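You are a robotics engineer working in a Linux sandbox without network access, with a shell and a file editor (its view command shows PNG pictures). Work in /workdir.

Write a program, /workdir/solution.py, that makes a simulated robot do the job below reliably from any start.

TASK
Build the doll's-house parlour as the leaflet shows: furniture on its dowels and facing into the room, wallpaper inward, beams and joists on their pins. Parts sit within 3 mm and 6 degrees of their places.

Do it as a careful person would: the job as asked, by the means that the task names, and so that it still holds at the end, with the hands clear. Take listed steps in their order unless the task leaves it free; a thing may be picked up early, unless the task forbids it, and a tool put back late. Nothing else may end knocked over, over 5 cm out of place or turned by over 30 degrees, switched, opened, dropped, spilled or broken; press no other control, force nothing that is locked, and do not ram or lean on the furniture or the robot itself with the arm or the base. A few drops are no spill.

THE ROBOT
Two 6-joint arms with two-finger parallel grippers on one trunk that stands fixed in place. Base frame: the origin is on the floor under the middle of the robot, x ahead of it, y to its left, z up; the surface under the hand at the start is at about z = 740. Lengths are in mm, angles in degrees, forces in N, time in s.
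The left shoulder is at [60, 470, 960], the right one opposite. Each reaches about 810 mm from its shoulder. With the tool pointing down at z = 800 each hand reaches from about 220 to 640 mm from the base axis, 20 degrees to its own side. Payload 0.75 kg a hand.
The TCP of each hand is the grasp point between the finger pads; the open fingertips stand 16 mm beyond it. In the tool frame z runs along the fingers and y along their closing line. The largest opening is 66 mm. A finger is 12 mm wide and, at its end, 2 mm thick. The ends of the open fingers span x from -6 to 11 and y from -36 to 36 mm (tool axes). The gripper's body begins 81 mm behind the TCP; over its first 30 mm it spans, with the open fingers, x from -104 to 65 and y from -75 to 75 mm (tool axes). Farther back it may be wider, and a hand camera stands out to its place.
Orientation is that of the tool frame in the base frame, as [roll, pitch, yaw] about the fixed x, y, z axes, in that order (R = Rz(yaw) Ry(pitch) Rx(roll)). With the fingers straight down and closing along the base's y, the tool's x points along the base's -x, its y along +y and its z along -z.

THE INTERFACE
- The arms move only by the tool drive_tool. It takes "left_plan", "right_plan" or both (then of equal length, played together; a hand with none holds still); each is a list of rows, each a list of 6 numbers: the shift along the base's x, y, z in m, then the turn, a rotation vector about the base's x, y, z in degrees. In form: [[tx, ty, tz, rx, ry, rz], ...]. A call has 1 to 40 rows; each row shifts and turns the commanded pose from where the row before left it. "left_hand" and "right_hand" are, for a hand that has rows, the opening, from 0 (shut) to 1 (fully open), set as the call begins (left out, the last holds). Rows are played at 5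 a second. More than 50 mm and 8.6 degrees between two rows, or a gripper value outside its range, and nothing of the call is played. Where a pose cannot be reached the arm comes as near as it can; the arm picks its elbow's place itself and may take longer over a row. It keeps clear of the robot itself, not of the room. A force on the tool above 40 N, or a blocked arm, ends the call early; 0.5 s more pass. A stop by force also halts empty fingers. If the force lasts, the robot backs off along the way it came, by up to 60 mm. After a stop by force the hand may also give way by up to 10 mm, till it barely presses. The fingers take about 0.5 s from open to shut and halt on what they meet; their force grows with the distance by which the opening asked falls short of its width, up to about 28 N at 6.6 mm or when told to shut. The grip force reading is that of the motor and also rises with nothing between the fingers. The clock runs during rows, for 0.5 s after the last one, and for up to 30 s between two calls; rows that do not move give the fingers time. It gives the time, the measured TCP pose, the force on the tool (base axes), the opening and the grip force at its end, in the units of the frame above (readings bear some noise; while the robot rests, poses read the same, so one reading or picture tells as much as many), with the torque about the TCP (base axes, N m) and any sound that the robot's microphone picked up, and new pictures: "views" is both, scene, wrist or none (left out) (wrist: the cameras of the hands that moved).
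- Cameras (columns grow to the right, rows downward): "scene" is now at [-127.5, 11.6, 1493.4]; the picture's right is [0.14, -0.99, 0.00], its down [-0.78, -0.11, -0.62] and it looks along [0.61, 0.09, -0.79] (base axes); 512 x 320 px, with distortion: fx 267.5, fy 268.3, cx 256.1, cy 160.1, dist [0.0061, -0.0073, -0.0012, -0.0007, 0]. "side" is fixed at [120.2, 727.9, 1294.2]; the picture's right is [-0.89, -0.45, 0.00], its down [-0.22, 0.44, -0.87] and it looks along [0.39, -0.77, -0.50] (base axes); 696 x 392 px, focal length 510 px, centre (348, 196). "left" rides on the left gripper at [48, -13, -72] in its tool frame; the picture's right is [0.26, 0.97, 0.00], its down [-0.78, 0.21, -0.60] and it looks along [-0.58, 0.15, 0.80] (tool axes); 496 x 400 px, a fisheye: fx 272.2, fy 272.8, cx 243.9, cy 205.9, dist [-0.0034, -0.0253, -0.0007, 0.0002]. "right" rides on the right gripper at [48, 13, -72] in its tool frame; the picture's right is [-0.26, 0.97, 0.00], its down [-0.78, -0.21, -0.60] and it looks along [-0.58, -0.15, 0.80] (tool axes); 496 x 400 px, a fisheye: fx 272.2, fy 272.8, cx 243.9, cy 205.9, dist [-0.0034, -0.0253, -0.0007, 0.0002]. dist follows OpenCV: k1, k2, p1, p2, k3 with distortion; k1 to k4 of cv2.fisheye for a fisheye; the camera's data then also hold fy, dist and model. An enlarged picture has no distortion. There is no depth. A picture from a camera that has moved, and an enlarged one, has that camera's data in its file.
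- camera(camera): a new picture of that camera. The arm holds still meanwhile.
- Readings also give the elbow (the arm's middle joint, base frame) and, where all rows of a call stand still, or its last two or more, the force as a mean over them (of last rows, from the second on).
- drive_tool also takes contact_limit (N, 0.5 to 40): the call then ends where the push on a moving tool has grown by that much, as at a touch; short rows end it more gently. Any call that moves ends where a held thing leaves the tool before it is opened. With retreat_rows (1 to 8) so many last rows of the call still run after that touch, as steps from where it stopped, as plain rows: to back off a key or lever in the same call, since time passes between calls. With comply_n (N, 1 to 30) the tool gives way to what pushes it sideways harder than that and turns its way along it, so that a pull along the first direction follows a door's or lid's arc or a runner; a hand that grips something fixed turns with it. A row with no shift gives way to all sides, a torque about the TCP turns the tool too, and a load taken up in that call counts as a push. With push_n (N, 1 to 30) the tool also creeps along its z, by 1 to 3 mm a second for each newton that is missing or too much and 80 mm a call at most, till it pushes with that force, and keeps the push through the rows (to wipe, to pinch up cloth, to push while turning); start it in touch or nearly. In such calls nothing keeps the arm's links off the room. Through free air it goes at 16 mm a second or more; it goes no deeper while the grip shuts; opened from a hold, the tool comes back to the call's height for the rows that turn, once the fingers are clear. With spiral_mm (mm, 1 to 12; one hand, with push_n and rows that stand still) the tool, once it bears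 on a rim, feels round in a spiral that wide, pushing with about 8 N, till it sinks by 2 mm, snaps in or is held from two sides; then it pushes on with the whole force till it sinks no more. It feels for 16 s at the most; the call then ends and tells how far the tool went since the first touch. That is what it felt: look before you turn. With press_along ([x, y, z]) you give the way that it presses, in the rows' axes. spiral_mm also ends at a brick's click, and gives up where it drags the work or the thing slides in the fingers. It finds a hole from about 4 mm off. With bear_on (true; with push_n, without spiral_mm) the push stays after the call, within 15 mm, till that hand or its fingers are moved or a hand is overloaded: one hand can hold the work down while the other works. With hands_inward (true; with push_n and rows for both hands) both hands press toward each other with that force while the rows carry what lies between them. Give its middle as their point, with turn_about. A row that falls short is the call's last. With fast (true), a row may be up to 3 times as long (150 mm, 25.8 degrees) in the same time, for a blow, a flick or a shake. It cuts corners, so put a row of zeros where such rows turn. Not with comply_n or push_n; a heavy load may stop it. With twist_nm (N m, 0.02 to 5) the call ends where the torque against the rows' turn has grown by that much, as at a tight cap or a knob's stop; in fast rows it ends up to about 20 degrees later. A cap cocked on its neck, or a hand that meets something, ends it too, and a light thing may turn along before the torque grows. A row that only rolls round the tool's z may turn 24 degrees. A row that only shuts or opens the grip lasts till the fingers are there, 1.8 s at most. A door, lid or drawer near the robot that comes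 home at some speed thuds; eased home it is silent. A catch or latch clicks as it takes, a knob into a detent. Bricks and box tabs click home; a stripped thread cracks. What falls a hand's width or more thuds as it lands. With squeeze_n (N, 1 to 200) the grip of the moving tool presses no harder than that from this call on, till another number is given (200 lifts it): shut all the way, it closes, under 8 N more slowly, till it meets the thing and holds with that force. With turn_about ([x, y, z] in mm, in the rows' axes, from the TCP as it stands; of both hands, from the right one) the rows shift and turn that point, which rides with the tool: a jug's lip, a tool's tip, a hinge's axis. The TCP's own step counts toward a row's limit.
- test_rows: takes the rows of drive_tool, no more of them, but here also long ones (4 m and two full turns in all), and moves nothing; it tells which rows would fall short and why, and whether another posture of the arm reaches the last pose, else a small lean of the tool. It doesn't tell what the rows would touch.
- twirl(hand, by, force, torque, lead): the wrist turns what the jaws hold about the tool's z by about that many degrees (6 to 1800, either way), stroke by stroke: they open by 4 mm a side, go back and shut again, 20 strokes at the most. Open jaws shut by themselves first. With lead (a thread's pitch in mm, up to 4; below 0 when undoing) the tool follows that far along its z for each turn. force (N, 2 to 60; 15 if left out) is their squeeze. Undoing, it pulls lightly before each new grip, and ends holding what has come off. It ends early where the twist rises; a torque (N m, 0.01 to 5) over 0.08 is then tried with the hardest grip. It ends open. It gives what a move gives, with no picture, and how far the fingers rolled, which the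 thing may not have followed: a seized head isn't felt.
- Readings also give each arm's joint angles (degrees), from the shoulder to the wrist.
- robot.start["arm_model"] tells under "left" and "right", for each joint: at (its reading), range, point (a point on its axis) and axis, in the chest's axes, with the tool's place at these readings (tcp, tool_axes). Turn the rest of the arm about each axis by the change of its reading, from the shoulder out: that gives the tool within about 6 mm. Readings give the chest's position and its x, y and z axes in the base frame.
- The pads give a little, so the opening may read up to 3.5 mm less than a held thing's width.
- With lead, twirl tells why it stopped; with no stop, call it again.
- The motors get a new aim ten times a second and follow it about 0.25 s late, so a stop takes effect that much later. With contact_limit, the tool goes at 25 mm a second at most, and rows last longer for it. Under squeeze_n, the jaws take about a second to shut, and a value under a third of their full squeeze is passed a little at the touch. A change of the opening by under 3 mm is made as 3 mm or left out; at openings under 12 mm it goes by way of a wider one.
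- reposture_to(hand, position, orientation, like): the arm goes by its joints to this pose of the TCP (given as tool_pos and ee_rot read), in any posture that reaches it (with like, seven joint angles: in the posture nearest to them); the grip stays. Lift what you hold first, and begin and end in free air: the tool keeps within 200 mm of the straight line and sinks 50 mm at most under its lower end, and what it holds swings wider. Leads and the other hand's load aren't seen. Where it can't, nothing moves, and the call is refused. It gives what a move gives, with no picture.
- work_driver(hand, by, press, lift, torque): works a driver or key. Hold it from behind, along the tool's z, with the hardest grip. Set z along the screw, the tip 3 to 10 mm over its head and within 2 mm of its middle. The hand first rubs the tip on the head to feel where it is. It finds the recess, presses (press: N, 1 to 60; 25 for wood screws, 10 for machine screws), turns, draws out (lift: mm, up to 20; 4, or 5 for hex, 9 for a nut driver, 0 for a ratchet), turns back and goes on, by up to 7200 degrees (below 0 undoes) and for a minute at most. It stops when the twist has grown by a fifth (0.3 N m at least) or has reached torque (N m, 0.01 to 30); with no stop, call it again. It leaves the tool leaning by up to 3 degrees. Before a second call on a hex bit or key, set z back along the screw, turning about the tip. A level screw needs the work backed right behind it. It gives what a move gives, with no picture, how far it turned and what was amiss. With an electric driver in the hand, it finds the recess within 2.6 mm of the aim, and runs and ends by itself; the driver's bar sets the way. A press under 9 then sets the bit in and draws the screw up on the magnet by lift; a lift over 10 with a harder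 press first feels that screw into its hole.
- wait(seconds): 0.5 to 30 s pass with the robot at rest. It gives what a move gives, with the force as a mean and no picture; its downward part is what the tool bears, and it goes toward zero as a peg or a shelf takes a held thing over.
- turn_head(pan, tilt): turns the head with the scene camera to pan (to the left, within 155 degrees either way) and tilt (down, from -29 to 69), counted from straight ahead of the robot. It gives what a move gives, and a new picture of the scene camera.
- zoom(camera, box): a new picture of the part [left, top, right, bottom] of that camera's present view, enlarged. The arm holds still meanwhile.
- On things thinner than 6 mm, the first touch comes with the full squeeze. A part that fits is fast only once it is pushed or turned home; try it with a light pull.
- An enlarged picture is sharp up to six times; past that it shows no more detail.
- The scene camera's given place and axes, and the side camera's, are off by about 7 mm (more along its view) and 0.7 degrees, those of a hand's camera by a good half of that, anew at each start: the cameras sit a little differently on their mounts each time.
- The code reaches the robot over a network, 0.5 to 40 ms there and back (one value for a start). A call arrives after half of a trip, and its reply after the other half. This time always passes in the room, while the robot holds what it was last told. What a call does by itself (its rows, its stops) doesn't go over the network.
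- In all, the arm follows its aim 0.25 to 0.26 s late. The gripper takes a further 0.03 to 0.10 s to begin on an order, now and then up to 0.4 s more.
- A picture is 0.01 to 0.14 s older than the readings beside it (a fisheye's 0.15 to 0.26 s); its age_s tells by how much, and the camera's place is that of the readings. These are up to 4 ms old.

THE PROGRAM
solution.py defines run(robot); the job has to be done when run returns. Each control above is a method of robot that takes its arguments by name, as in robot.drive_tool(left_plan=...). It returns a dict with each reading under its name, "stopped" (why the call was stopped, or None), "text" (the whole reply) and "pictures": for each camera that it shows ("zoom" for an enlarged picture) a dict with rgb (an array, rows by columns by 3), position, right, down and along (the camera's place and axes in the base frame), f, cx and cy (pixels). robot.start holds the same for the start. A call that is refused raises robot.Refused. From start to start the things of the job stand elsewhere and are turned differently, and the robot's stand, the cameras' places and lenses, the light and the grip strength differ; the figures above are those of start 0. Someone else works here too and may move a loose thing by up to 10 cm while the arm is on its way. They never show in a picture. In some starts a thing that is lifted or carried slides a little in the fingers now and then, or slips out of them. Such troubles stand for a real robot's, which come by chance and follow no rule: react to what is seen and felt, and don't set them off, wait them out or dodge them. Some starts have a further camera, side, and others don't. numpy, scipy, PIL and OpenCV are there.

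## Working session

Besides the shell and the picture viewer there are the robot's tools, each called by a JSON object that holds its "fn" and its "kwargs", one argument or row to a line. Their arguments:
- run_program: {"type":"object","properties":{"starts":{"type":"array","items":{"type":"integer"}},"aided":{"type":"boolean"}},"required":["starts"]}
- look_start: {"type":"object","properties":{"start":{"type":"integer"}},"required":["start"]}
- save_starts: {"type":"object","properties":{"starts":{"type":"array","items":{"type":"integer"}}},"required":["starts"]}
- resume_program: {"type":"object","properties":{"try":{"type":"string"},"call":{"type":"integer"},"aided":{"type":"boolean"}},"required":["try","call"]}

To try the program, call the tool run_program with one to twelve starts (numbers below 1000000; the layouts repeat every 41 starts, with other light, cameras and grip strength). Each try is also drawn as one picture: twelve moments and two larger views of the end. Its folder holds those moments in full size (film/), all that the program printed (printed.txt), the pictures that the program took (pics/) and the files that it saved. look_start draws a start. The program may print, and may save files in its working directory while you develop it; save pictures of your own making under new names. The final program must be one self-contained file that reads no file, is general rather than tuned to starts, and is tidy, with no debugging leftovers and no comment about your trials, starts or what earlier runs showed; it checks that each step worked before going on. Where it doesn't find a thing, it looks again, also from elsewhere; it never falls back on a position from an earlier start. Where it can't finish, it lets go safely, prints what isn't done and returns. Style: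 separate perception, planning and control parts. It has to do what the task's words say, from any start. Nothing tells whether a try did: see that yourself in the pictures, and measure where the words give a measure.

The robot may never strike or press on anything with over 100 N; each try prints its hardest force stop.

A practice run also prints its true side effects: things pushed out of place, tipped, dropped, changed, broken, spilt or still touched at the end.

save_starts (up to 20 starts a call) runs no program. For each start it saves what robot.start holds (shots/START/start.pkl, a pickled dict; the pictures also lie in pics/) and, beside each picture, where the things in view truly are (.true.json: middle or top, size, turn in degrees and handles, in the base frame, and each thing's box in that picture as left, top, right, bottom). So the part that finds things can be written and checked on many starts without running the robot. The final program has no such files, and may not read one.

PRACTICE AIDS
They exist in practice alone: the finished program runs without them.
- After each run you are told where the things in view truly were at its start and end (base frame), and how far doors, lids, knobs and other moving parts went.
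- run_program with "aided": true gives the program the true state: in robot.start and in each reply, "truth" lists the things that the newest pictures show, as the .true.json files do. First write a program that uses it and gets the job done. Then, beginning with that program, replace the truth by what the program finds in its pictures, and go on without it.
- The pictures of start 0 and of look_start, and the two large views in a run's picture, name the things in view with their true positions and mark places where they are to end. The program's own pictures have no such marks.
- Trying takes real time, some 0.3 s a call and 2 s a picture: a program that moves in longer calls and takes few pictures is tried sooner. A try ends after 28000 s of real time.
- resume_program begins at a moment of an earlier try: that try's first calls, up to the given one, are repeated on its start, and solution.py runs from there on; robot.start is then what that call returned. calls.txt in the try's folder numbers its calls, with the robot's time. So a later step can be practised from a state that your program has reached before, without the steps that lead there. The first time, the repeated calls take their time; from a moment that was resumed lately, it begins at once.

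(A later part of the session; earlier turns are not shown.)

```bash
cd /workdir; cat src/26_eyes.py src/27_finder.py src/15_arm.py
```

```text
class Eyes:
    """Takes pictures, and corrects the world by them."""

    def __init__(self, link, world, head_view):
        self.link, self.world, self.head_view = link, world, head_view
        self.head_view.doubt = repivot(spread_of((1, 1, 2), 0.15), np.zeros(3), head_view.pose[:3, 3])
        self.mounts, self.lenses = {}, {}

    def calibrate(self, hand, replies):
        """Find how a hand's camera sits on it, from pictures of its fingers at several openings."""
        views = [View(reply["pictures"][hand.name]) for reply in replies]
        given = inverse(hand.read_tool) @ views[-1].read_pose
        fingers = [[Body("finger", FINGERS[s], pose((0, s * reply[hand.name + "_opening"] / 2, 0))) for s in (-1, 1)]
                   for reply in replies]
        for view in views:
            view.pose = given

        def move(M):
            for view in views:
                view.pose = inverse(M) @ view.pose

        fit = align(lambda: [Outline(v, f, (), 3) for v, f in zip(views, fingers)], move, given[:3, 3], spread_of(4, 0.4), 6)
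        good = fit is not None and fit.share > 0.4
        self.mounts[hand], self.lenses[hand] = views[0].pose if good else given, views[0]
        return good

    def _settle(self, view, doubt, others, carried=()):
        """Correct a view's pose by the fixtures in it. Returns the Fit, or None if they don't show."""
        before, view.doubt = view.pose, doubt
        fit = locate_camera(view, FIXTURES, others, doubt, carried)
        if fit is None or fit.count < 20 or fit.share < 0.3:
            view.pose = before
            return None
        view.doubt = np.linalg.inv(np.linalg.inv(doubt) + fit.information / 4)
        return fit

    def from_hand(self, hand, reply=None):
        """A view from a hand's camera; this also corrects the reckoning of that arm."""
        world = self.world
        view = View((reply or self.link.call("camera", camera=hand.name))["pictures"][hand.name])
        view.pose = before = world.tool(hand) @ self.mounts[hand]
        load, pivot = world.load(hand), before[:3, 3]
        carried = world.finger_masks(hand) + ([Body(load.name, load.shape, load.pose)] if load else [])
        others = [p for p in world.parts if p is not load] + world.arm_masks(world.other(hand))
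        fit = self._settle(view, world.reckoning.doubt(hand.side, hand.q, pivot), others, carried)
        if fit:
            world.reckoning.learn(hand.side, hand.q, pivot, gap(before, view.pose), fit.information / 8)
            world.refresh()
        view.masks = world.finger_masks(hand) + world.arm_masks(world.other(hand))
        return view

    def from_head(self, points, border=12):
        """An enlarged view from the head, of the region round some points."""
        head, world = self.head_view, self.world
        pixels = head.project(points)
        half = max((np.ptp(pixels, axis=0) / 2 + border) / head.size).clip(0.5 / 5.5, 0.5) * head.size
        middle = np.clip((pixels.min(0) + pixels.max(0)) / 2, half, head.size - half)
        reply = self.link.call("zoom", camera="scene", box=np.rint(np.r_[middle - half, middle + half]).astype(int).tolist())
        view = View(reply["pictures"]["zoom"])
        view.pose = head.pose @ inverse(head.read_pose) @ view.read_pose
        view.masks = [mask for hand in world.hands for mask in world.arm_masks(hand)]
        self._settle(view, head.doubt, world.parts + view.masks)
        return view

    def _outline(self, view, part):
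        return Outline(view, [part], FIXTURES + [p for p in self.world.parts if p is not part] + view.masks, 3.0, 500)

    def measure(self, part, views, doubt=None):
        """Correct a part's pose by some views. Returns the Fit, or None if they don't show the part there."""
        before, pivot = part.pose, part.middle

        def move(M):
            part.pose = M @ part.pose

        fit = align(lambda: [self._outline(view, part) for view in views], move, pivot,
                    part.doubt if doubt is None else doubt, slack_of=lambda view: view.slack(pivot))
        if fit is None or fit.count < 12 or fit.share < 0.35:
            part.pose = before
            return None
        if part.holder:
            self.world.attach(part, part.holder)
        return fit

    def _information(self, view, part):
        """What a view would tell of a part's pose, as an inverse covariance about its middle."""
        outline = self._outline(view, part)
        J = outline.jacobian(part.middle)
        gram = (J.T * outline.trust * np.clip(np.nan_to_num(np.abs(outline.step).max(1), nan=0.2) / 0.5, 0, 1) ** 2) @ J / 2
        return np.linalg.inv(np.eye(6) + gram @ view.slack(part.middle)) @ gram

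    def best_vantage(self, hand, vantages, part, views):
        """Of some (cost, tool pose), the pose from which a hand's camera adds most to the views of a part's foot."""
        world, low, high = self.world, part.shape.low, part.shape.high
        known = np.linalg.inv(spread_of(2, 2)) + sum(self._information(view, part) for view in views)
        feet = apply(part.pose, [(low[0], 0, low[2]), (high[0], 0, low[2])])

        def blur(vantage):
            cost, tool = vantage
            view, fingers = copy.copy(self.lenses[hand]), world.finger_masks(hand, tool)
            view.pose, view.masks = tool @ self.mounts[hand], fingers + world.arm_masks(world.other(hand))
            J = Outline(view, FIXTURES, world.parts + view.masks, 16, 150).jacobian(view.pose[:3, 3])
            view.doubt = np.linalg.inv(np.linalg.inv(spread_of(1, 0.25)) + J.T @ J / 3)
            doubt = np.linalg.inv(known + self._information(view, part))
            return sum(np.sqrt(np.diag(repivot(doubt, part.middle, foot))[:3] @ (1, 1, 0.4)) for foot in feet) + 0.03 * cost

        return min(vantages, key=blur)[1]


STANDING = spread_of((2.5, 2.5, 0.7), (1, 2, 4))
WALLS = ("door wall", "window wall", "long wall")

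# What each slot of the racks and rails may hold, in the order in which the head sees them.
SLOTS = ([[("post", upright(-145, y, 14, -90))] for y in (194, 246, 298, 350)]
         + [[(kind, upright(x, 272, 0, yaw)) for yaw in (-90, 90) for kind in WALLS] for x in (-45, 25, 95)]
         + [[(kind, upright(x, -275, 7.8, -90))] for kind, x in (("joist", -37), ("joist", 6), ("beam", 54), ("beam", 102))])

# The parts of the kit, those first that are least easily taken for others.
INVENTORY = {"long wall": 1, "door wall": 1, "window wall": 1, "table": 1, "fireplace": 1, "beam": 2,
             "post": 4, "clock": 1, "armchair": 1, "joist": 2, "dresser": 1}


def flipped(part):
    """The poses of a part turned about or over, in which it may look much the same."""
    return [part.pose @ motion(np.r_[0, 0, 0, 180 * axis], part.shape.middle) for axis in (X, Y, Z)]


class Finder:
    """Finds the parts, and notices when one has gone from where it was."""

    SURE, LIKELY = 1.1, 0.45

    def __init__(self, world, eyes):
        self.world, self.eyes = world, eyes

    def missing(self):
        return [kind for kind, count in INVENTORY.items()
                for _ in range(count - sum(part.name == kind for part in self.world.parts))]

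    def overview(self):
        return [self.eyes.from_head(brick((-240, 150), ys, (0, 60))) for ys in ((-650, -100), (-270, 270), (100, 650))]

    def _others(self, part=None):
        return FIXTURES + [p for p in self.world.parts if p is not part]

    def _fit_best(self, part, evidence, guesses, doubt):
        """Fit a part at some (bonus, pose) to some views, and leave it at the best. Returns its score."""
        before, fitted = part.pose, []
        for bonus, part.pose in guesses:
            if self.eyes.measure(part, [e.view for e in evidence], doubt):
                fitted.append((bonus + sum(e.test(part.shape, part.pose)[0] for e in evidence), part.pose))
        score, part.pose = max(fitted, key=lambda entry: entry[0], default=(-1.0, before))
        if part.holder:
            self.world.attach(part, part.holder)
        return score

    def locate(self, part, views, doubt, rivals=(), flips=False):
        """Measure a part, and return its score.

        Those of some rival poses that look about as likely are tried too, and so is the part
        turned about or over, if flips are asked for and one of them looks much likelier.
        """
        evidence, shape = [Evidence(view, self._others(part)) for view in views], part.shape

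        def rough(poses):
            return [(sum(e.test(shape, at, 3, 1.4)[0] for e in evidence), at) for at in poses]

        own = rough([part.pose])[0][0]
        guesses = [(0.1 + 0.04 * abs(own), part.pose)]
        guesses += [(0, at) for score, at in distinct(part.name, rough(rivals) + [(own, part.pose)], 4)
                    if score > own - 0.25 * abs(own) and difference(part.name, at, part.pose) > 5][:3]
        guesses += [(-0.2 - 0.1 * abs(own), at) for score, at in rough(flipped(part) if flips else []) if score > own + 0.15]
        return self._fit_best(part, evidence, guesses, doubt)

    def _adopt(self, evidence, kind, poses):
        """Take a part into the world at the best of some poses, if the picture backs it well enough."""
        part = Part(kind, np.eye(4), STANDING)
        score = self._fit_best(part, [evidence], [(-0.2 * (lean_of(at) > 25), at) for at in poses], STANDING)
        if score < self.LIKELY:
            return None
        self.world.parts.append(part)
        return part

    def check_slots(self):
        racks, rails = (self.eyes.from_head(brick(*span)) for span in (((-165, 100), (175, 370), (0, 120)), ((-50, 120), (-390, -160), (0, 20))))
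        for slot in SLOTS:
            evidence = Evidence(racks if slot[0][1][1, 3] > 0 else rails, self._others())
            tried = {kind: [] for kind, _ in slot if kind in self.missing()}
            for kind, at in slot:
                ways = itertools.product(range(-96, 97, 12), (-8, -4, 0, 4, 8)) if kind in ("beam", "joist") else [(0, 0)]
                if kind in tried:
                    tried[kind] += [evidence.test(SHAPES[kind], at @ upright(along, 0, 0, yaw), 8, 1.5) for along, yaw in ways]
            if tried:
                kind = max(tried, key=lambda k: max(score for score, _ in tried[k]))
                poses = [at for _, at in distinct(kind, tried[kind], 2)]
                if kind in ("beam", "joist"):
                    poses += [rest for at in poses for rest in settled(SHAPES[kind], at, FIXTURES, 12)]
                self._adopt(evidence, kind, poses)

    def search(self, kind, views):
        """Look for one part in some views, and take it into the world if it is found."""
        shape, ground = SHAPES[kind], self._others()
        spots = [(*spot, evidence) for evidence in (Evidence(view, ground) for view in views) for spot in evidence.spots(shape, 4)]
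        tried, best = [], (0, None, None)
        for strength, spot, evidence in sorted(spots, key=lambda s: -s[0]):
            if len(tried) < 5 and best[0] < self.SURE and strength > 0.12 and all(np.linalg.norm(spot - s) > 0.45 * shape.radius for s in tried):
                tried.append(spot)
                guesses = evidence.guesses(kind, spot, ground)
                if guesses and guesses[0][0] > best[0]:
                    best = guesses[0][0], guesses, evidence
        score, guesses, evidence = best
        if score < 0.6 * self.LIKELY:
            return None
        middle = apply(guesses[0][1], shape.middle)
        if not evidence.view.fisheye:
            evidence = Evidence(self.eyes.from_head(middle + np.array(brick(*[both(shape.radius)] * 3))), ground)
        if score < self.SURE:
            guesses = distinct(kind, guesses + evidence.guesses(kind, middle, ground), 7)
        return self._adopt(evidence, kind, [at for _, at in guesses])

    def find_missing(self, views):
        found = [self.search(kind, views) for kind in self.missing()]
        return [part for part in found if part]

    def score(self, part, view, reach=2.5):
        """Above 0 as far as a view shows a part where it should be, below 0 as far as it shows it gone."""
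        return Evidence(view, self._others(part)).test(part.shape, part.pose, reach, 1.2, 0.15)[0]

    def gone(self, parts, views):
        """Those of some parts that the views show gone."""
        return [part for part in parts if sum(self.score(part, view) for view in views
                                              if view.inside(view.project(part.middle))) < -0.05]


# The arms. Joint angles q hold six values; all of these functions take stacks of them too.

SIDES = {"left": 1, "right": -1}
SHOULDER = np.array([60.0, 470.0, 960.0])
LINKS = np.array([(0, 0, 0), (59.5, 0, 300), (0, 0, 300), (0, 0, 0), (0, 0, 0), (0, 0, 199.8)])
UPPER_ARM, ELBOW_KINK = np.hypot(59.5, 300), np.degrees(np.arctan2(59.5, 300))
JOINT_LOW, JOINT_HIGH = np.array([-90, -60, 15, -172, 11, -172]), np.array([110, 70, 174, 172, 124, 172])


def spin(axis, angle):
    """Rotation matrices about the coordinate axis of that index."""
    angle = np.radians(angle)
    R = np.zeros(np.shape(angle) + (3, 3))
    a, b = (axis + 1) % 3, (axis + 2) % 3
    R[..., axis, axis] = 1
    R[..., a, a] = R[..., b, b] = np.cos(angle)
    R[..., b, a], R[..., a, b] = np.sin(angle), -np.sin(angle)
    return R


def link_poses(side, q):
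    """Pose of each link at its far end, in the base frame; the last one is the tool's."""
    q = np.asarray(q, float)
    poses = np.tile(np.eye(4), q.shape + (1, 1))
    R, p = np.eye(3), SHOULDER * (1, side, 1)
    for j, axis in enumerate((2, 1, 1, 2, 1, 2)):
        R = R @ spin(axis, q[..., j] * (-side if axis == 2 else 1))
        p = p + R @ LINKS[j]
        poses[..., j, :3, :3], poses[..., j, :3, 3] = R, p
    return poses


def forward(side, q):
    return link_poses(side, q)[..., 5, :, :]


def joint_axes(side, links):
    return np.array([-side * T[:3, 2] if j in (0, 3, 5) else T[:3, 1] for j, T in enumerate(links)])


def joint_motions(side, q, pivot):
    """The twist about pivot that one degree of each joint makes, as columns."""
    links = link_poses(side, q)
    axes, points = joint_axes(side, links), links[[0, 0, 1, 2, 3, 4], :3, 3]
    return np.c_[np.radians(np.cross(axes, pivot - points)), axes].T


def gravity_levers(side, q):
    """For each joint, the torque of a unit weight at unit distance along upper arm, forearm and hand."""
    links = link_poses(side, q)
    along = np.array([unit(links[1, :3, :3] @ LINKS[1]), links[2, :3, 2], links[5, :3, 2]])
    return joint_axes(side, links) @ np.cross(Z, along).T * (np.arange(6)[:, None] <= (1, 2, 4))


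def backward(side, T):
    """Joint angles, with the elbow up, for tool poses; beyond reach the elbow comes out straight."""
    wrist = T[..., :3, 3] - LINKS[5, 2] * T[..., :3, 2] - SHOULDER * (1, side, 1)
    heading = np.degrees(np.arctan2(wrist[..., 1], wrist[..., 0]))
    bend = np.arccos(np.clip(((wrist ** 2).sum(-1) - UPPER_ARM ** 2 - 300 ** 2) / (600 * UPPER_ARM), -1, 1))
    shoulder = np.degrees(np.arctan2(np.hypot(wrist[..., 0], wrist[..., 1]), wrist[..., 2])
                          - np.arctan2(300 * np.sin(bend), UPPER_ARM + 300 * np.cos(bend))) - ELBOW_KINK
    elbow = np.degrees(bend) + ELBOW_KINK
    M = np.swapaxes(spin(2, heading) @ spin(1, shoulder + elbow), -1, -2) @ T[..., :3, :3]
    hand = np.degrees([np.arctan2(M[..., 1, 2], M[..., 0, 2]), np.arccos(np.clip(M[..., 2, 2], -1, 1)),
                       np.arctan2(M[..., 2, 1], -M[..., 2, 0])])
    return np.stack([-side * heading, shoulder, elbow, -side * hand[0], hand[1], -side * hand[2]], -1)


def within_limits(q, margin=0.0):
    return ((q > JOINT_LOW + margin) & (q < JOINT_HIGH - margin)).all(-1)


def hand_pieces(side, opening):
    """Corners of the convex pieces of a hand, in the tool frame; the two finger ends come first."""
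    tip = slab(16, (-1.5, 9.5), (0, 2)) + slab(-34, (-19, 19), (3, 23.5))
    root = brick((-27, 30), (4, 28), (-34, -78))
    fingers = [(np.array(piece) + (0, opening / 2, 0)) * (1, s, 1) for piece in (tip, root) for s in (-1, 1)]
    return np.array(fingers + [brick((-22, 30), both(77), (-77, -108)), brick((-120, -22), both(25), (-84, -140)),
                               brick((30, 65), both(13) - 13 * side, (-69, -105)),
                               brick((-42, 32), both(32), (-108, -225))], float)


def hand_blocks(side, opening):
    """The same hand as boxes along the tool's axes, with its tapering fingers cut in slices."""
    pieces, cuts = hand_pieces(side, opening), (0, 0.12, 0.27, 0.48, 0.72, 1)
    return np.vstack([[np.vstack([p[:4] + share * (p[4:] - p[:4]) for share in ends])
                       for p in pieces[:2] for ends in zip(cuts, cuts[1:])], pieces[2:]])


FOREARM = np.array([brick(both(28), both(32), (25, -320))], float)
UPPER_LINK = np.array([slab(20, both(30), both(35)) + slab(-300, both(30) - 59.5, both(35))], float)


def arm_mask(pieces):
    return Shape([Solid(corners, RUBBER, 0) for corners in pieces])


PALM_MASKS = {side: arm_mask(hand_pieces(side, 0)[4:]) for side in (-1, 1)}
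LINK_MASKS = {1: arm_mask(UPPER_LINK), 2: arm_mask(FOREARM)}
```

```bash
cd /workdir; cat src/30_paths.py src/31_grasps.py
```

```text
# ======================================================================================
# Planning: clearance and paths
# ======================================================================================

SURROUNDINGS = [(np.array([brick((0, 60), (-310, 345), (0, 330))], float), pose((155, 0, BENCH_TOP), turn(24 * Y))),
                (np.array([brick((40, 340), (425, 660), (BENCH_TOP, 50)), brick((140, 340), (-640, -460), (BENCH_TOP, 35)),
                           brick((-700, 600), (-760, -650), (-100, 900))], float), np.eye(4))]
TRUNK = np.array([brick((-100, 180), both(600), (600, 842))]
                 + [brick((-100, 150), side * 470 + both(55), (600, 1015)) for side in (-1, 1)], float)


class Obstacles:
    """Boxes to keep clear of, from a list of (corners of pieces, pose)."""

    def __init__(self, groups):
        low = np.vstack([corners.min(1) for corners, _ in groups])
        high = np.vstack([corners.max(1) for corners, _ in groups])
        poses = np.array([T for corners, T in groups for _ in corners])
        self.half, self.axes = (high - low) / 2, poses[:, :3, :3]
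        self.centre = np.einsum("kij,kj->ki", self.axes, (low + high) / 2) + poses[:, :3, 3]
        self.extent = np.einsum("kij,kj->ki", np.abs(self.axes), self.half)

    def clearance(self, pieces, poses, cap):
        """For each pose, the least gap (at most cap) between the pieces and the boxes."""
        if not len(poses):
            return np.zeros(0)
        corners = np.einsum("nij,mcj->nmci", poses[:, :3, :3], pieces, optimize=True) + poses[:, None, None, :3, 3]
        low, high = corners.min(2), corners.max(2)
        near = np.flatnonzero(((self.centre + self.extent > low.min((0, 1)) - cap)
                               & (self.centre - self.extent < high.max((0, 1)) + cap)).all(1))
        apart = np.maximum(np.abs((low + high)[:, :, None] / 2 - self.centre[near])
                           - (high - low)[:, :, None] / 2 - self.extent[near], 0)
        n, m, k = np.nonzero((apart ** 2).sum(-1) < cap ** 2)
        least, k = np.full(len(poses), float(cap)), near[k]
        if len(n):
            c = ((corners[n, m] - self.centre[k, None]) @ self.axes[k]).astype(np.float32)
            edges = c[:, [2, 1, 4, 5, 6, 7]] - c[:, [0, 0, 0, 1, 2, 3]]
            faces = np.cross(edges[:, [0, 0, 0, 1, 1]], edges[:, [1, 2, 5, 2, 5]])
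            own = np.eye(3, dtype=np.float32)
            axes = np.concatenate([faces, np.broadcast_to(own, (len(c), 3, 3)),
                                   np.cross(edges[:, :, None], own).reshape(-1, 18, 3)], 1)
            length = np.linalg.norm(axes, axis=2)
            shadow = c @ axes.transpose(0, 2, 1)
            gaps = np.maximum(shadow.min(1), -shadow.max(1)) - (np.abs(axes) @ self.half[k, :, None])[..., 0]
            np.minimum.at(least, n, np.where(length > 1e-3, gaps / (length + 1e-9), -np.inf).max(1))
        return least


class Space:
    """The room that one arm has, with what it carries. Its joint angles are the true ones."""

    def __init__(self, side, kit, bend, obstacles, opening, load=None):
        self.side, self.kit, self.bend, self.obstacles = side, kit, bend, obstacles
        self.pieces = hand_pieces(side, opening)
        if load is not None:
            self.pieces = np.vstack([self.pieces, load])

    def joints(self, tools):
        return backward(self.side, self.kit @ tools)

    def tools(self, q):
        return inverse(self.kit) @ forward(self.side, q)

    def reaches(self, q, margin=0.0):
        return within_limits(q - self.bend, margin) & (q[..., 2] > JOINT_LOW[2] - 2 + margin)

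    def clearance(self, q, cap=40):
        links = inverse(self.kit) @ link_poses(self.side, np.atleast_2d(q))
        return np.minimum(self.obstacles.clearance(self.pieces, links[:, 5], cap),
                          self.obstacles.clearance(FOREARM, links[:, 2], cap))

    def strides(self, q):
        """How far the hand's quickest corner goes between postures."""
        tools = forward(self.side, q)
        corners = np.einsum("nij,cj->nci", tools[:, :3, :3], self.pieces[:, [0, 3, 5, 6]].reshape(-1, 3))
        return np.linalg.norm(np.diff(corners + tools[:, None, :3, 3], axis=0), axis=2).max(1)

    def line(self, a, b, step=10):
        """Postures from a to b, straight in the joints."""
        length = self.strides(np.linspace(a, b, 5)).sum()
        return np.linspace(a, b, int(length / step) + 2)

    def straight(self, a, b, step=5):
        """Postures that take the tool straight from pose a to pose b."""
        count = int(np.linalg.norm(gap(a, b) * (1, 1, 1, 2, 2, 2)) / step) + 2
        return self.joints(np.array([blend(a, b, share) for share in np.linspace(0, 1, count)]))

    def _ways_out(self, q):
        """Short ways from a posture into freer air: up, back along the fingers, or some of each."""
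        tool, ways = self.tools(q), [q[None]]
        inward = unit((apply(inverse(self.kit), SHOULDER * (1, self.side, 1)) - tool[:3, 3]) * (1, 1, 0))
        for rise, back in ((50, 0), (110, 0), (170, 0), (40, 50), (110, 60), (0, 60)):
            for pull in (0, 15, 40, 80):
                way = self.straight(tool, shifted(tool, rise * Z - back * tool[:3, 2] + pull * inward), 12)
                if self.reaches(way[2:]).all() and np.abs(np.diff(way, axis=0)).max() < 15:
                    ways.append(way)
                    break
        return ways

    def _weigh(self, way, least):
        """A way, its clearances, and a cost for its time and its narrows."""
        clear = self.clearance(way)
        cost = self.strides(way) @ (1 / pace_for(clear[1:]) + np.maximum(1 - clear[1:] / 14, 0) ** 2)
        return way, clear, cost if clear.min() >= least else np.inf

    def route(self, start, goal):
        """A clear way between two postures and its clearances, or None."""
        ends = self.clearance(np.array([start, goal]))
        best = self._weigh(self.line(start, goal), min(ends.min() - 1.2, 3))
        if best[2] < 1.3 * self.strides(best[0]).sum() / pace_for(40) + 6:
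            return best[:2]
        outs, ins = ([w for w in (self._weigh(way, min(end - 1.2, 2)) for way in self._ways_out(q)) if w[2] < np.inf]
                     for q, end in zip((start, goal), ends))
        pairs = sorted(itertools.product(outs, ins), key=lambda p: p[0][2] + p[1][2] - 1.2 * (p[0][1][-1] + p[1][1][-1]))
        random = np.random.default_rng(1)
        for attempt in range(90 if pairs else 0):
            a, b = pairs[attempt % min(len(pairs), 10)]
            stops = [a[0][-1], b[0][-1]]
            if attempt >= 6:
                via = np.mean(stops, 0) + (0, -18, 0, 0, 0, 0) + random.normal(size=6) * (8, 10, 10, 20, 15, 30)
                stops.insert(1, np.clip(via, JOINT_LOW + 8, JOINT_HIGH - 8))
            middle = self._weigh(np.vstack([self.line(p, q)[1:] for p, q in zip(stops, stops[1:])]),
                                 min(a[1][-1] - 1.2, b[1][-1] - 1.2, 6))
            if a[2] + middle[2] + b[2] < best[2]:
                best = (np.vstack([a[0], middle[0], b[0][-2::-1]]), np.r_[a[1], middle[1], b[1][-2::-1]], a[2] + middle[2] + b[2])
            if attempt >= 3 and best[2] < a[2] + b[2] + 25 + 2 * attempt:
                break
        return best[:2] if best[2] < np.inf else None


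def pace_for(clearance):
    """Millimetres a row at which the soft arm still keeps to its path closely enough."""
    return np.clip(1.3 * np.asarray(clearance, float), 6, 52)


# ======================================================================================
# Planning: where the parts go, and how they can be held
# ======================================================================================

class Place:
    """Where a part of some kind belongs.

    Entry is how far above its seat it begins to engage, early how far above the seat it may
    be let go (being guided by then), and supports are the places of the parts that take it.
    """

    def __init__(self, kind, at, entry, early=0, supports=()):
        self.kind, self.pose, self.entry, self.early, self.supports = kind, at, entry, early, supports
        self.part = None

    def takes(self, part):
        """Count a part as set here, if it lies closely enough."""
        turns = self.pose @ SYMMETRIES[self.kind]
        angle = min(np.linalg.norm(gap(at, part.pose)[3:]) for at in turns) if self.kind != "table" else lean_of(part.pose)
        if np.linalg.norm(part.middle - apply(self.pose, part.shape.middle)) < 2.6 and angle < 4.5:
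            self.part, part.place = part, self
        return self.part is part


def leaflet_steps():
    """The places, grouped in the steps of the leaflet."""
    def on_dowels(kind, x, y, yaw):
        return Place(kind, upright(x, y, FLOOR_TOP, yaw), 6.5)

    def spanning(kind, a, b, z, yaw, entry, early):
        x, y = (a.pose[:2, 3] + b.pose[:2, 3]) / 2
        return Place(kind, upright(x, y, z, yaw), entry, early, (a, b))

    posts = back_left, back_right, front_left, front_right = [
        Place("post", upright(x, y, FLOOR_TOP, -90), 11) for x, y in SOCKETS]
    eaves = FLOOR_TOP + POST_HEIGHT
    beams = [spanning("beam", back_left, back_right, eaves, -90, 11, 5),
             spanning("beam", front_left, front_right, eaves, -90, 11, 5)]
    return [[on_dowels("fireplace", 52, 0, -90), on_dowels("dresser", 52, 61, -90), on_dowels("clock", 53, -63, -90)],
            [on_dowels("table", -18, 32, -90), on_dowels("armchair", -14, -42, -125)],
            posts,
            [spanning("long wall", back_left, back_right, FLOOR_TOP, -90, POST_HEIGHT, 40)],
            [spanning("window wall", back_left, front_left, FLOOR_TOP, 0, POST_HEIGHT, 40),
             spanning("door wall", back_right, front_right, FLOOR_TOP, 180, POST_HEIGHT, 40)],
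            beams,
            [Place("joist", upright(0, y, eaves + BEAM_HEIGHT, 0), 9.4, 3, beams) for y in (36, -36)]]


PAD = np.array([3.0, 0, 6.5])
PAD_POINTS = np.array([(x, 0, z) for x in np.linspace(-1, 8, 7) for z in np.linspace(-0.5, 13.5, 10)])


class Pinch:
    """A block of a part, in some frame, on whose two faces across one axis the pads can bear."""

    def __init__(self, axis, xs, ys, zs, frame=None, cost=0.0):
        self.axis, self.spans, self.cost = axis, np.sort([xs, ys, zs], axis=1), cost
        self.frame = np.eye(4) if frame is None else frame
        self.width, self.tiny = np.ptp(self.spans[axis]), np.ptp(self.spans, axis=1).max() < 10

    def weakness(self, tools):
        """For tool poses in the part's frame: a cost for how little of the pads bears, infinite if it is too little."""
        tools, margin = inverse(self.frame) @ tools, 0.3 + 3 * np.eye(3)[self.axis]
        pads = PAD_POINTS @ tools[:, :3, :3].transpose(0, 2, 1) + tools[:, None, :3, 3]
        bears = ((pads > self.spans[:, 0] - margin) & (pads < self.spans[:, 1] + margin)).all(2)
        count = bears.sum(1) + 1e-9
        spread = np.linalg.norm(PAD_POINTS - (bears @ PAD_POINTS / count[:, None])[:, None], axis=2)
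        strength = (spread * bears).sum(1) / count
        good = (count > 7.5) & (strength > 1.5) if self.tiny else (count > 13) & (strength > 2.3)
        return np.where(good & (np.abs(tools[:, self.axis, 1]) > 0.97),
                        self.cost + 0.8 * (5 - strength) + 1.5 * (1 - count / len(PAD_POINTS)), np.inf)


def by_faces(xs, ys, zs, axes=(0, 1)):
    return [Pinch(axis, xs, ys, zs) for axis in axes]


def by_corners(xs, ys, zs):
    """Pinches on two opposite upright edges of a block."""
    angle, half = np.degrees(np.arctan2(np.ptp(ys), np.ptp(xs))), np.hypot(np.ptp(xs), np.ptp(ys)) / 2
    return [Pinch(0, both(half), both(2.5), zs, upright(np.mean(xs), np.mean(ys), 0, yaw), 2.5) for yaw in both(angle)]


def by_pin(x, radius, zs):
    return [Pinch(0, both(radius), both(radius), zs, upright(x, 0, 0, yaw), 3.0) for yaw in range(-45, 46, 15)]


def wall_pinches(half, clear):
    return [Pinch(1, both(half), both(2), (90, 107.6))] + [Pinch(1, (clear * s, half * s), both(2), (0, 107.6)) for s in (-1, 1)]


PINCHES = {
    "clock": [p for block in ((both(9.9), both(6.8), (64.4, 84.9)), (both(7.4), (-5.2, 6.2), (22, 64.4)))
              for p in by_faces(*block) + by_corners(*block)],
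    "fireplace": by_faces(both(26), (-4.9, 8.9), (8.2, 48.2), [0]) + by_corners(both(26), (-4.9, 8.9), (8.2, 48.2))
                 + by_faces(both(28), both(8.95), (48.2, 51.8))
                 + [Pinch(1, (16 * s, 26 * s), (-4.9, 8.9), (8.2, 48.2)) for s in (-1, 1)]
                 + [p for xs in ((-26, -16), (16, 26)) for p in by_corners(xs, (-4.9, 8.9), (8.2, 38.2))],
    "dresser": [Pinch(0, both(23), (-1.8, 8.9), (36, 79)), Pinch(1, both(23), (-1.8, 8.9), (36, 76)),
                Pinch(1, both(23), (-4.85, 8.9), (76.2, 78.9))] + by_faces(both(23), both(8.9), (0, 36))
               + by_corners(both(23), (-1.8, 8.9), (36, 76)) + by_corners(both(23), both(8.9), (0, 36)),
    "armchair": [Pinch(0, both(16.8), both(15), (0, 27)), Pinch(0, both(16.8), (9.7, 15.3), (20, 43)),
                 Pinch(1, both(16), (9.2, 15.8), (28, 43))],
    "table": [Pinch(0, both(21), both(3), (26, 33)), Pinch(0, both(13.65), both(3), (0, 7.9)),
              Pinch(2, (8, 20), both(8), (26, 33))],
    "post": [Pinch(0, both(8.75), both(8.75), (0, POST_HEIGHT))],
    "long wall": wall_pinches(94.3, 64), "door wall": wall_pinches(59.2, 29), "window wall": wall_pinches(59.2, 29),
    "beam": by_faces((0, 108.8), both(9), (0, BEAM_HEIGHT), (1, 2)) + by_pin(36, 2.35, (BEAM_HEIGHT, BEAM_HEIGHT + 8.8)),
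    "joist": by_faces((0, 74), both(6.5), (0, 8.7), (1, 2))}


def weakness_of(kind, tools, width):
    """A cost for each of some grasps of one width, which allows for the part sliding down a little."""
    def least(poses):
        return np.min([pinch.weakness(turned @ poses) for pinch in PINCHES[kind] if abs(pinch.width - width) < 4.5
                       for turned in (SYMMETRIES[kind] if len(tools) == 1 else [np.eye(4)])], 0).clip(max=9)

    return 0.7 * least(tools) + 0.2 * least(pose(5 * Z) @ tools) + 0.1 * least(pose(10 * Z) @ tools)


class Grasps:
    """The ways to hold a kind of part: tool poses in its frame, their widths and a cost for weakness.

    Grasps of one family differ only by a symmetry of the part.
    """

    def __init__(self, kind):
        self.kind, self.own = kind, Obstacles([(SHAPES[kind].blocks, np.eye(4))])
        poses, width, cost = (np.concatenate(c) for c in zip(*map(self._on_block, PINCHES[kind])))
        copies = len(SYMMETRIES[kind])
        self.poses = (SYMMETRIES[kind][:, None] @ poses).reshape(-1, 4, 4)
        self.width, self.cost, self.families = np.tile(width, copies), np.tile(cost, copies), len(poses)

    def _on_block(self, pinch):
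        axis, width, tiny = pinch.axis, pinch.width, pinch.tiny
        closing, across = np.eye(3)[axis], np.eye(3)[axis - 1]
        offsets = np.arange(-7.5, 8, 1.25) if tiny else np.array([-7.5, -3.5, 0, 3.5, 7.5])
        steps = [[span.mean()] if k == axis else span.mean() + offsets if np.ptp(span) <= 13 else
                 np.linspace(*span + (3, -3), int(np.clip(np.ptp(span) / 7, 1, 8)) * 2 - 1) for k, span in enumerate(pinch.spans)]
        turns = [np.c_[np.cross(y, z), y, z] for y in (closing, -closing)
                 for z in [turn(angle * closing) @ across for angle in range(0, 360, 10)]]
        poses = pinch.frame @ np.array([pose(spot - R @ PAD, R) for spot in itertools.product(*steps) for R in turns])
        poses = poses[np.isfinite(pinch.weakness(poses))]
        fingers = hand_pieces(1, width + (3.5 if tiny else 1))[:4]
        palm = np.vstack([hand_pieces(side, 0)[4:] for side in (-1, 1)])
        free = self.own.clearance(palm, poses, 10) > 8
        for nudge in ((1.5, 0, 1.5), (-1.5, 0, 0), (0, 0, -12)):
            free[free] = self.own.clearance(fingers, poses[free] @ pose(np.array(nudge) * (0.6 if tiny else 1)), 1) > 0.2
        return poses[free], np.full(free.sum(), width), weakness_of(self.kind, poses[free], width)


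GRASPS = Book(Grasps)
```

```bash
cd /workdir; cat src/33_plans.py
```

```text
# ======================================================================================
# Planning: which hand holds a part how, and where the hands meet and look from
# ======================================================================================

PLAY, STAND_OFF, LIFT, HOVER = 14.0, 34.0, 28.0, 5.0
SKEWS = [angle * way for angle in (6, 11, 15, 19, 23) for way in (1, -1)]


def strain(side, q, bend, leeway=0.0):
    """A cost for postures near the arm's limits, infinite beyond them."""
    room = np.minimum(q - bend - JOINT_LOW, JOINT_HIGH - q + bend)
    room[..., 2] = np.minimum(q[..., 2] - JOINT_LOW[2], room[..., 2] - 8)
    cost = (np.maximum(1 - room / (10, 9, 26, 20, 18, 20), 0) ** 2 * (4, 4, 5, 4, 4, 4)).sum(-1)
    return np.where((room + leeway > (2, 0.8, 1.5, 4, 3, 4)).all(-1), cost, np.inf)


def crowding(clearance, least=2.2, leeway=0.0):
    return np.where(clearance + leeway > least, 5 * np.maximum(1 - (clearance - least) / 8, 0) ** 2, np.inf)


def varied(poses, cost, count, apart=9.0):
    """Indices of cheap poses that differ from each other."""
    marks = np.c_[poses[:, :3, 3], 28 * poses[:, :3, 2], 10 * poses[:, :3, 0]]
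    cost, chosen = cost.copy(), []
    while len(chosen) < count and np.isfinite(cost.min()):
        chosen.append(cost.argmin())
        distance = np.linalg.norm(marks - marks[chosen[-1]], axis=1)
        cost += np.where(distance < apart, np.inf, 0.5 * np.exp(-distance / 18))
    return np.array(chosen, int)


def skewing(angle):
    """The turn of the tool by which the pads meet a thin part askew."""
    return motion(np.r_[0, 0, 0, angle * X], PAD)


def leaning(angle):
    """The turn of a wall about its foot."""
    return pose(rotation=turn(angle * X))


def taking(tools):
    """The stations, as (tool poses, play of the fingers), of picking a part up."""
    return ([(tools @ pose(-back * Z), PLAY) for back in (0, 14, STAND_OFF)]
            + [(pose(14 * Z) @ tools, 0), (pose(LIFT * Z) @ tools @ pose(-4 * Z), 0)])


def leaving(tools, early, top):
    """The stations of lowering a part from top to early above its seat, and letting it go."""
    return ([(pose((early + up) * Z) @ tools @ pose(-back * Z), 7) for up, back in ((0, 0), (1, 14), (3, 28))]
            + [(pose(rise * Z) @ tools, 0) for rise in ((early + top) / 2, top)])


class Hold:
    """One hand's grasp on a part: the tool's pose in the part's frame, and its skew as the fingers shut."""

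    def __init__(self, hand, grasp, width, weakness, skew=0.0):
        self.hand, self.grasp, self.width, self.weakness, self.skew = hand, grasp, width, weakness, skew

    @property
    def opening(self):
        return min(self.width + PLAY, FULL_OPENING)


class Landing:
    """How a held part is set: its final pose and how early it is let go.

    A wall at the edge of reach enters its slots leaning, and is then held askew.
    """

    def __init__(self, cost, seat, entry, early, skew, lean):
        self.cost, self.seat, self.entry, self.early, self.skew, self.lean = cost, seat, entry, early, skew, lean

    def height_of(self, part):
        return part.pose[2, 3] - self.seat[2, 3]

    def at(self, height):
        """The part's pose on its way in, some way short of its seat."""
        mouth = self.seat[:3, 3] + (self.entry - 1.5) * Z
        return motion(np.r_[0, 0, 0, self.lean * self.seat[:3, 0]], mouth) @ shifted(self.seat, height * Z)


class Plan:
    """The holds that take a part to a place, and its poses where they change."""

    def __init__(self, cost, place, holds, meetings=()):
        self.cost, self.place, self.holds, self.meetings = cost, place, holds, meetings


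class Planner:
    def __init__(self, world):
        self.world, self.failures = world, {hand: [] for hand in world.hands}

    def _wariness(self, hand, tools):
        """A cost for tool poses like those at which a hand has failed before."""
        return sum(5 * np.exp(-np.linalg.norm((tools - failed)[:, :3] * (0, 40, 60, 1), axis=(1, 2)) / 25)
                   for failed in self.failures[hand])

    def obstacles(self, ignore=(), arm=None):
        """The fixtures, the parts but for some, and maybe an arm."""
        things = FIXTURES + [p for p in self.world.parts if p not in ignore]
        groups = [(thing.shape.blocks, thing.pose) for thing in things] + SURROUNDINGS
        groups.append((TRUNK, inverse(self.world.reckoning.kit)))
        if arm:
            links = self.world.links(arm)
            groups += [(hand_blocks(arm.side, arm.opening), links[5]), (FOREARM, links[2]), (UPPER_LINK, links[1])]
        return Obstacles(groups)

    def space(self, hand, obstacles=None, opening=None):
        """The room for a hand, by default as things stand now."""
        world, load = self.world, self.world.load(hand)
        bend, shift = world.reckoning.errors(hand.side, hand.q)
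        carried = apply(load.grip, load.shape.blocks) if load and obstacles is None else None
        return Space(hand.side, shifted(world.reckoning.kit, -shift), bend,
                     obstacles or self.obstacles([load], world.other(hand)),
                     hand.opening if opening is None else opening, carried)

    def _rate(self, hand, obstacles, widths, stations):
        """The cost of each of some ways for a hand, given their stations."""
        space, cost, postures = self.space(hand, obstacles), np.zeros(len(widths)), []
        leeway = 1.3 if self.world.load(hand) and len(widths) < 25 else 0.0
        for tools, _ in stations:
            alive, q = np.isfinite(cost), np.zeros((len(widths), 6))
            q[alive] = space.joints(tools[alive])
            postures.append(q)
            cost[alive] = np.maximum(cost[alive], strain(hand.side, q[alive], space.bend, leeway))
            cost[np.abs(q - postures[0]).max(1) > 70] = np.inf
        clear = np.full(len(widths), 10.0)
        for width, (q, (_, play)) in itertools.product(np.unique(widths), zip(postures, stations)):
            chosen = np.flatnonzero((widths == width) & np.isfinite(cost) & (clear > 2 - leeway))
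            if len(chosen):
                space.pieces = hand_pieces(hand.side, min(width + play, FULL_OPENING))
                clear[chosen] = np.minimum(clear[chosen], space.clearance(q[chosen], 10))
        return cost + crowding(clear, leeway=leeway)

    @staticmethod
    def _cheapest(count, variants, rate):
        """For each of some grasps, the least cost among some (extra cost, variant), and that variant."""
        cost, best = np.full(count, np.inf), np.zeros((count,) + np.shape(variants[0][1]))
        for extra, variant in variants:
            chosen = np.flatnonzero(cost > extra + 1)
            rated = rate(chosen, variant) + extra
            better = chosen[rated < cost[chosen]]
            cost[chosen], best[better] = np.minimum(cost[chosen], rated), variant
        return cost, best

    def _askew(self, hand, obstacles, part, at, grasps, widths, skew, stations):
        cost = self._rate(hand, obstacles, widths, stations(at @ grasps @ skewing(skew)))
        alive = np.flatnonzero(np.isfinite(cost) & (skew != 0))
        if len(alive):
            pieces = hand_pieces(hand.side, widths[0] + PLAY)
            cost[alive[GRASPS[part.name].own.clearance(pieces, grasps[alive] @ skewing(skew), 4) < 3]] = np.inf
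        return cost

    def picking(self, hand, part, awkward):
        """The cost of each grasp for picking a part up where it is, and its skew."""
        grasps, obstacles = GRASPS[part.name], self.obstacles([part])
        variants = [(0, 0)] + [(2 + abs(skew) / 5, skew) for skew in SKEWS if awkward and part.name in WALLS]
        cost, skews = self._cheapest(len(grasps.poses), variants, lambda k, skew: self._askew(
            hand, obstacles, part, part.pose, grasps.poses[k], grasps.width[k], skew, taking))
        cost += self._wariness(hand, part.pose @ grasps.poses)
        return cost + 0.6 * grasps.cost + 0.012 * np.linalg.norm(grasps.poses[:, :3, 3] - part.shape.middle, axis=1), skews

    def setting(self, hand, part, place, grasps, widths, awkward):
        """For grasps on a part: the cost of setting it in its place, and its (early, skew, lean)."""
        obstacles, top = self.obstacles([part]), place.entry + HOVER + 3
        earlies = [((early > 0) * (2 + 2 * early / max(place.early, 1)), early)
                   for early in np.unique(place.early * np.array([0, 0.35, 0.65, 1]))]
        cost, how = self._cheapest(len(grasps), [(extra, (early, 0, 0)) for extra, early in earlies], lambda k, way: self._rate(
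            hand, obstacles, widths[k], leaving(place.pose @ grasps[k], way[0], top)))
        if awkward and part.name in WALLS and not np.isfinite(cost).any():
            cost, how = self._cheapest(
                len(grasps), [(extra + abs(skew) / 5, (early, skew, 0)) for extra, early in earlies for skew in SKEWS],
                lambda k, way: self._askew(hand, obstacles, part, place.pose, grasps[k], widths[k], way[1],
                                           lambda tools: leaving(tools, way[0], place.entry - 8)))
            entering, how[:, 2] = self._cheapest(len(grasps), [(abs(lean) / 4, lean) for lean in SKEWS], lambda k, lean: self._rate(
                hand, obstacles, widths[k], [(pose(rise * Z) @ place.pose @ leaning(lean) @ grasps[k], 0) for rise in (top + 5, place.entry - 4)]))
            cost += 3 + entering / 2
        pads = (grasps @ np.r_[PAD, 1])[:, :3]
        lever = np.linalg.norm(np.cross(pads * (1, 1, 0), Z) * grasps[:, :3, 1], axis=1)
        return cost + 0.035 * lever + 0.008 * np.linalg.norm(pads - part.shape.middle, axis=1), how

    def _finishing(self, hand, part, place, awkward):
        """The cost of each listed grasp for the last stage, with the part turned whichever way suits."""
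        grasps = GRASPS[part.name]
        cost = self.setting(hand, part, place, grasps.poses, grasps.width, awkward)[0].reshape(-1, grasps.families)
        return np.tile(cost.min(0), len(cost)) + grasps.cost

    def landing(self, part, place):
        """How the hand that holds a part can set it in a place; or None."""
        turns = SYMMETRIES[part.name]
        cost, how = self.setting(part.holder, part, place, turns @ inverse(part.grip), np.full(len(turns), part.hold.width), True)
        best = cost.argmin()
        return Landing(cost[best], place.pose @ turns[best], place.entry, *how[best]) if np.isfinite(cost[best]) else None

    def _fitting(self, giver, taker, grasps, widths):
        """The cost, for lack of room between the hands, of each grasp by which the taker may take over."""
        blocks = hand_blocks(giver.hand.side, giver.opening - 4)
        obstacles = Obstacles([(blocks, giver.grasp), (blocks, giver.grasp @ pose(-25 * Z))])
        clear = np.full(len(grasps), 14.0)
        for width, back in itertools.product(np.unique(widths), (0, 20)):
            chosen = np.flatnonzero((widths == width) & (clear > 4))
            if len(chosen):
                pieces = hand_pieces(taker.side, min(width + PLAY, FULL_OPENING))
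                clear[chosen] = np.minimum(clear[chosen], obstacles.clearance(pieces, grasps[chosen] @ pose(-back * Z), 14))
        return crowding(clear, 5) + 1.5 * np.maximum(grasps[:, :3, 2] @ giver.grasp[:3, 2] - 0.1, 0)

    def _chains(self, part, place, picks, ends):
        """Sequences of holds that take a part to its place, cheapest first, as (cost, holds)."""
        grasps, hands = GRASPS[part.name], self.world.hands

        def holds(hand, cost, count, skews=np.zeros(len(grasps.poses))):
            return [(cost[k], Hold(hand, grasps.poses[k], grasps.width[k], grasps.cost[k], skews[k]))
                    for k in varied(grasps.poses, cost, count)]

        if part.holder:
            firsts, landing = [(part.hold.weakness / 2, part.hold)], self.landing(part, place)
            found = [(landing.cost + part.hold.weakness - 1.5, [part.hold])] if landing else []
        else:
            found = [(cost, [hold]) for hand in hands for cost, hold in holds(hand, picks[hand][0] + ends[hand], 3, picks[hand][1])]
            firsts = [entry for hand in hands for entry in holds(hand, picks[hand][0] + 0.4 * grasps.cost, 14, picks[hand][1])]
        lasts = {hand: varied(grasps.poses, ends[hand], 400 if part.holder else 90, 4 if part.holder else 7) for hand in hands}

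        def extend(cost, chain, chosen, rest, count):
            taker = self.world.other(chain[-1].hand)
            total = np.full(len(grasps.poses), np.inf)
            total[chosen] = cost + 3.5 + rest[chosen] + self._fitting(chain[-1], taker, grasps.poses[chosen], grasps.width[chosen])
            return [(c, chain + [hold]) for c, hold in holds(taker, total, count)]

        def close(cost, chain):
            taker = self.world.other(chain[-1].hand)
            return extend(cost, chain, lasts[taker], ends[taker], 3)

        found += [entry for cost, hold in firsts for entry in close(cost, [hold])]
        if min([cost for cost, _ in found], default=np.inf) > 11:
            between = varied(grasps.poses, grasps.cost, 250)
            for cost, hold in sorted(firsts, key=lambda entry: entry[0])[:8]:
                if len(lasts[hold.hand]):
                    found += [entry for link in extend(cost, [hold], between, grasps.cost, 30 if part.holder else 8)
                              for entry in close(*link)]
        return sorted(found, key=lambda entry: entry[0])

    def meeting(self, part, giver, taker):
        """A pose of the part, low over the mat, at which one hold can pass to the other; or None."""
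        turns = Rotation.random(1500, random_state=0).as_matrix()
        spots = np.array(list(itertools.product((-150, -90), (-90, 0, 90), (110, 170, 240))))
        poses = np.tile(np.eye(4), (len(turns) * len(spots), 1, 1))
        poses[:, :3, :3] = np.repeat(turns, len(spots), 0)
        middle = (giver.grasp[:3, 3] + taker.grasp[:3, 3]) / 2
        poses[:, :3, 3] = np.tile(spots, (len(turns), 1)) - poses[:, :3, :3] @ middle
        obstacles = self.obstacles([part])
        cost, postures = np.tile(spots[:, 2] / 70, len(turns)) + 0.7 * (1 - poses[:, 2, 2]), []
        for hold, back in itertools.product((giver, taker), (0, STAND_OFF + 15)):
            space = self.space(hold.hand, obstacles, hold.opening)
            q = space.joints(poses @ hold.grasp @ pose(-back * Z))
            cost += strain(hold.hand.side, q, space.bend) + ((q[:, 3] / 150) ** 2 + (q[:, 5] / 190) ** 2 + ((q[:, 4] - 60) / 70) ** 2) / 2
            cost += self._wariness(hold.hand, poses @ hold.grasp)
            postures.append((space, q))
        best = np.argsort(cost)[:400]
        best = best[np.isfinite(cost[best])]
        if not len(best):
            return None
        clear = obstacles.clearance(part.shape.blocks, poses[best], 30)
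        for space, q in postures:
            clear = np.minimum(clear, space.clearance(q[best], 30))
        cost = cost[best] + crowding(clear / 3, 6)
        return poses[best[cost.argmin()]] if np.isfinite(cost.min()) else None

    def _parkings(self, part):
        """Free poses on the mat, within reach of both hands, in which a part can rest."""
        shape, turns = part.shape, RESTING_TURNS[part.name]
        turns = turns[(turns[:, 2, 2] > 0.9) | (np.arange(len(turns)) % 3 == 0)]
        obstacles = Obstacles([(thing.shape.blocks, thing.pose) for thing in FIXTURES[1:] + self.world.parts if thing is not part])
        poses = []
        for R, side in itertools.product(turns, (-1, 1)):
            spots = np.array([(x, side * y, 0) for y in range(0, 330, 40) for x in (-140, -160, -120)])
            at = np.array([pose(spot - (R @ shape.middle) * (1, 1, 0) - (shape.points @ R[2]).min() * Z, R) for spot in spots])
            free = (obstacles.clearance(shape.blocks, at, 20) > 18) & ((at[:, 0, :3] @ shape.points.T).min(1) + at[:, 0, 3] > MAT_X[0] + 6)
            poses += list(at[free][[0, 3, 6][:(free.sum() + 2) // 3]][1 if side > 0 else 0:][:2])
        return np.array(poses).reshape(-1, 4, 4)

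    def free_spot(self, part):
        """The nearest clear pose on the mat for a held part, turned only about the upright; or None."""
        space, turns = self.space(part.holder), [turn(yaw * Z) @ part.pose[:3, :3] for yaw in range(0, 360, 30)]
        poses = np.array([pose((x, y, 0) - (R @ part.shape.middle) * (1, 1, 0) - (part.shape.points @ R[2]).min() * Z, R)
                          for R in turns for x in (-135, -100, -40, 20) for y in range(-360, 361, 40)])
        q = space.joints(pose(15 * Z) @ poses @ inverse(part.grip))
        cost = strain(space.side, q, space.bend) + np.linalg.norm(q - part.holder.q, axis=1) / 50 + crowding(space.clearance(q), 10)
        return poses[cost.argmin()] if np.isfinite(cost.min()) else None

    def _by_parking(self, part, picks, ends):
        """A plan that sets a part down where it can be taken again by a better grasp; or None."""
        grasps, obstacles, poses = GRASPS[part.name], self.obstacles([part]), self._parkings(part)

        def legs(hand, tools, widths, cost, stations):
            rated = self._rate(hand, obstacles, np.tile(widths, len(poses)), stations((poses[:, None] @ tools).reshape(-1, 4, 4)))
            return rated.reshape(len(poses), -1) + cost

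        onward, options = 30 + 6.0 * (poses[:, 2, 2] < 0.9) + np.abs(poses[:, 1, 3]) / 30, []
        for hand in self.world.hands:
            k = varied(grasps.poses, ends[hand], 50, 7)
            if len(k) and len(poses):
                onward = np.minimum(onward, legs(hand, grasps.poses[k], grasps.width[k], ends[hand][k] + 0.6 * grasps.cost[k], taking).min(1))
        for hand in [part.holder] if part.holder else self.world.hands:
            if part.holder:
                k, tools, widths, cost = [0], part.hold.grasp[None], np.array([part.hold.width]), 0
            else:
                k = varied(grasps.poses, picks[hand][0] + 0.6 * grasps.cost, 40, 7)
                tools, widths, cost = grasps.poses[k], grasps.width[k], (picks[hand][0] + 0.6 * grasps.cost)[k]
            if len(tools) and len(poses):
                total = legs(hand, tools, widths, cost, lambda at: leaving(at, 0, HOVER + 3)) + onward[:, None] + 5 + 4 * (poses[:, 2, 2, None] < 0.9)
                spot, best = np.unravel_index(total.argmin(), total.shape)
                options.append(Plan(total.min(), Place(part.name, poses[spot], 0), [Hold(hand, tools[best], widths[best], grasps.cost[k[best]])]))
        return min((plan for plan in options if np.isfinite(plan.cost)), key=lambda plan: plan.cost, default=None)

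    def plan(self, part, place):
        """The cheapest workable plan that brings a part to its place, or nearer to that; or None."""
        best, any_end = None, False
        if part.holder:
            part.hold.grasp = inverse(part.grip)
            part.hold.weakness = weakness_of(part.name, part.hold.grasp[None], part.hold.width)[0]
        for awkward in (False, True) if part.name in WALLS else (False,):
            picks = {hand: self.picking(hand, part, awkward) for hand in self.world.hands if not part.holder}
            ends = {hand: self._finishing(hand, part, place, awkward and not any_end) for hand in self.world.hands}
            any_end = any(np.isfinite(cost).any() for cost in ends.values())
            for cost, holds in self._chains(part, place, picks, ends)[:12]:
                meetings = [self.meeting(part, a, b) for a, b in zip(holds, holds[1:])]
                if all(at is not None for at in meetings):
                    best = Plan(cost, place, holds, meetings)
                    break
            if best and best.cost < 14:
                return best
        parked = None if part.name in WALLS or not any_end else self._by_parking(part, picks, ends)
        return min(filter(None, (best, parked)), key=lambda plan: plan.cost, default=None)

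    def vantages(self, hand, focus, keep_clear):
        """Some (cost, tool pose) from which a hand's camera looks at a point, clear of the other hand's poses."""
        camera, gaze = np.array([48, -13 * hand.side, -72]), turn((-7 * hand.side, -15, 0))
        poses = []
        for heading, dip, roll in itertools.product(range(0, 360, 20), (18, 32, 46, 62), (0, -50, 50, -100, 100)):
            R = turn(heading * Z) @ turn((dip - 90) * Y) @ np.diag([-1.0, 1, -1]) @ turn(roll * Z)
            poses += [pose(focus - distance * R[:, 2] - R @ gaze.T @ camera, R @ gaze.T) for distance in (155, 200, 260)]
        poses, other = np.array(poses), self.world.other(hand)
        space = self.space(hand)
        q = space.joints(poses)
        cost = strain(hand.side, q, space.bend) + np.linalg.norm(q - hand.q, axis=1) / 150
        cost[q[:, 2] < 25] = np.inf
        chosen = np.flatnonzero(np.isfinite(cost))
        if len(chosen):
            blocks = hand_blocks(other.side, other.opening + PLAY)
            ahead = Obstacles([(blocks, tool) for tool in keep_clear]).clearance(space.pieces, poses[chosen], 40)
            cost[chosen] += crowding(np.minimum(space.clearance(q[chosen]), ahead - 8) / 3, 6)
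        return [(cost[k], poses[k]) for k in varied(poses, cost, 22, 40)]
```

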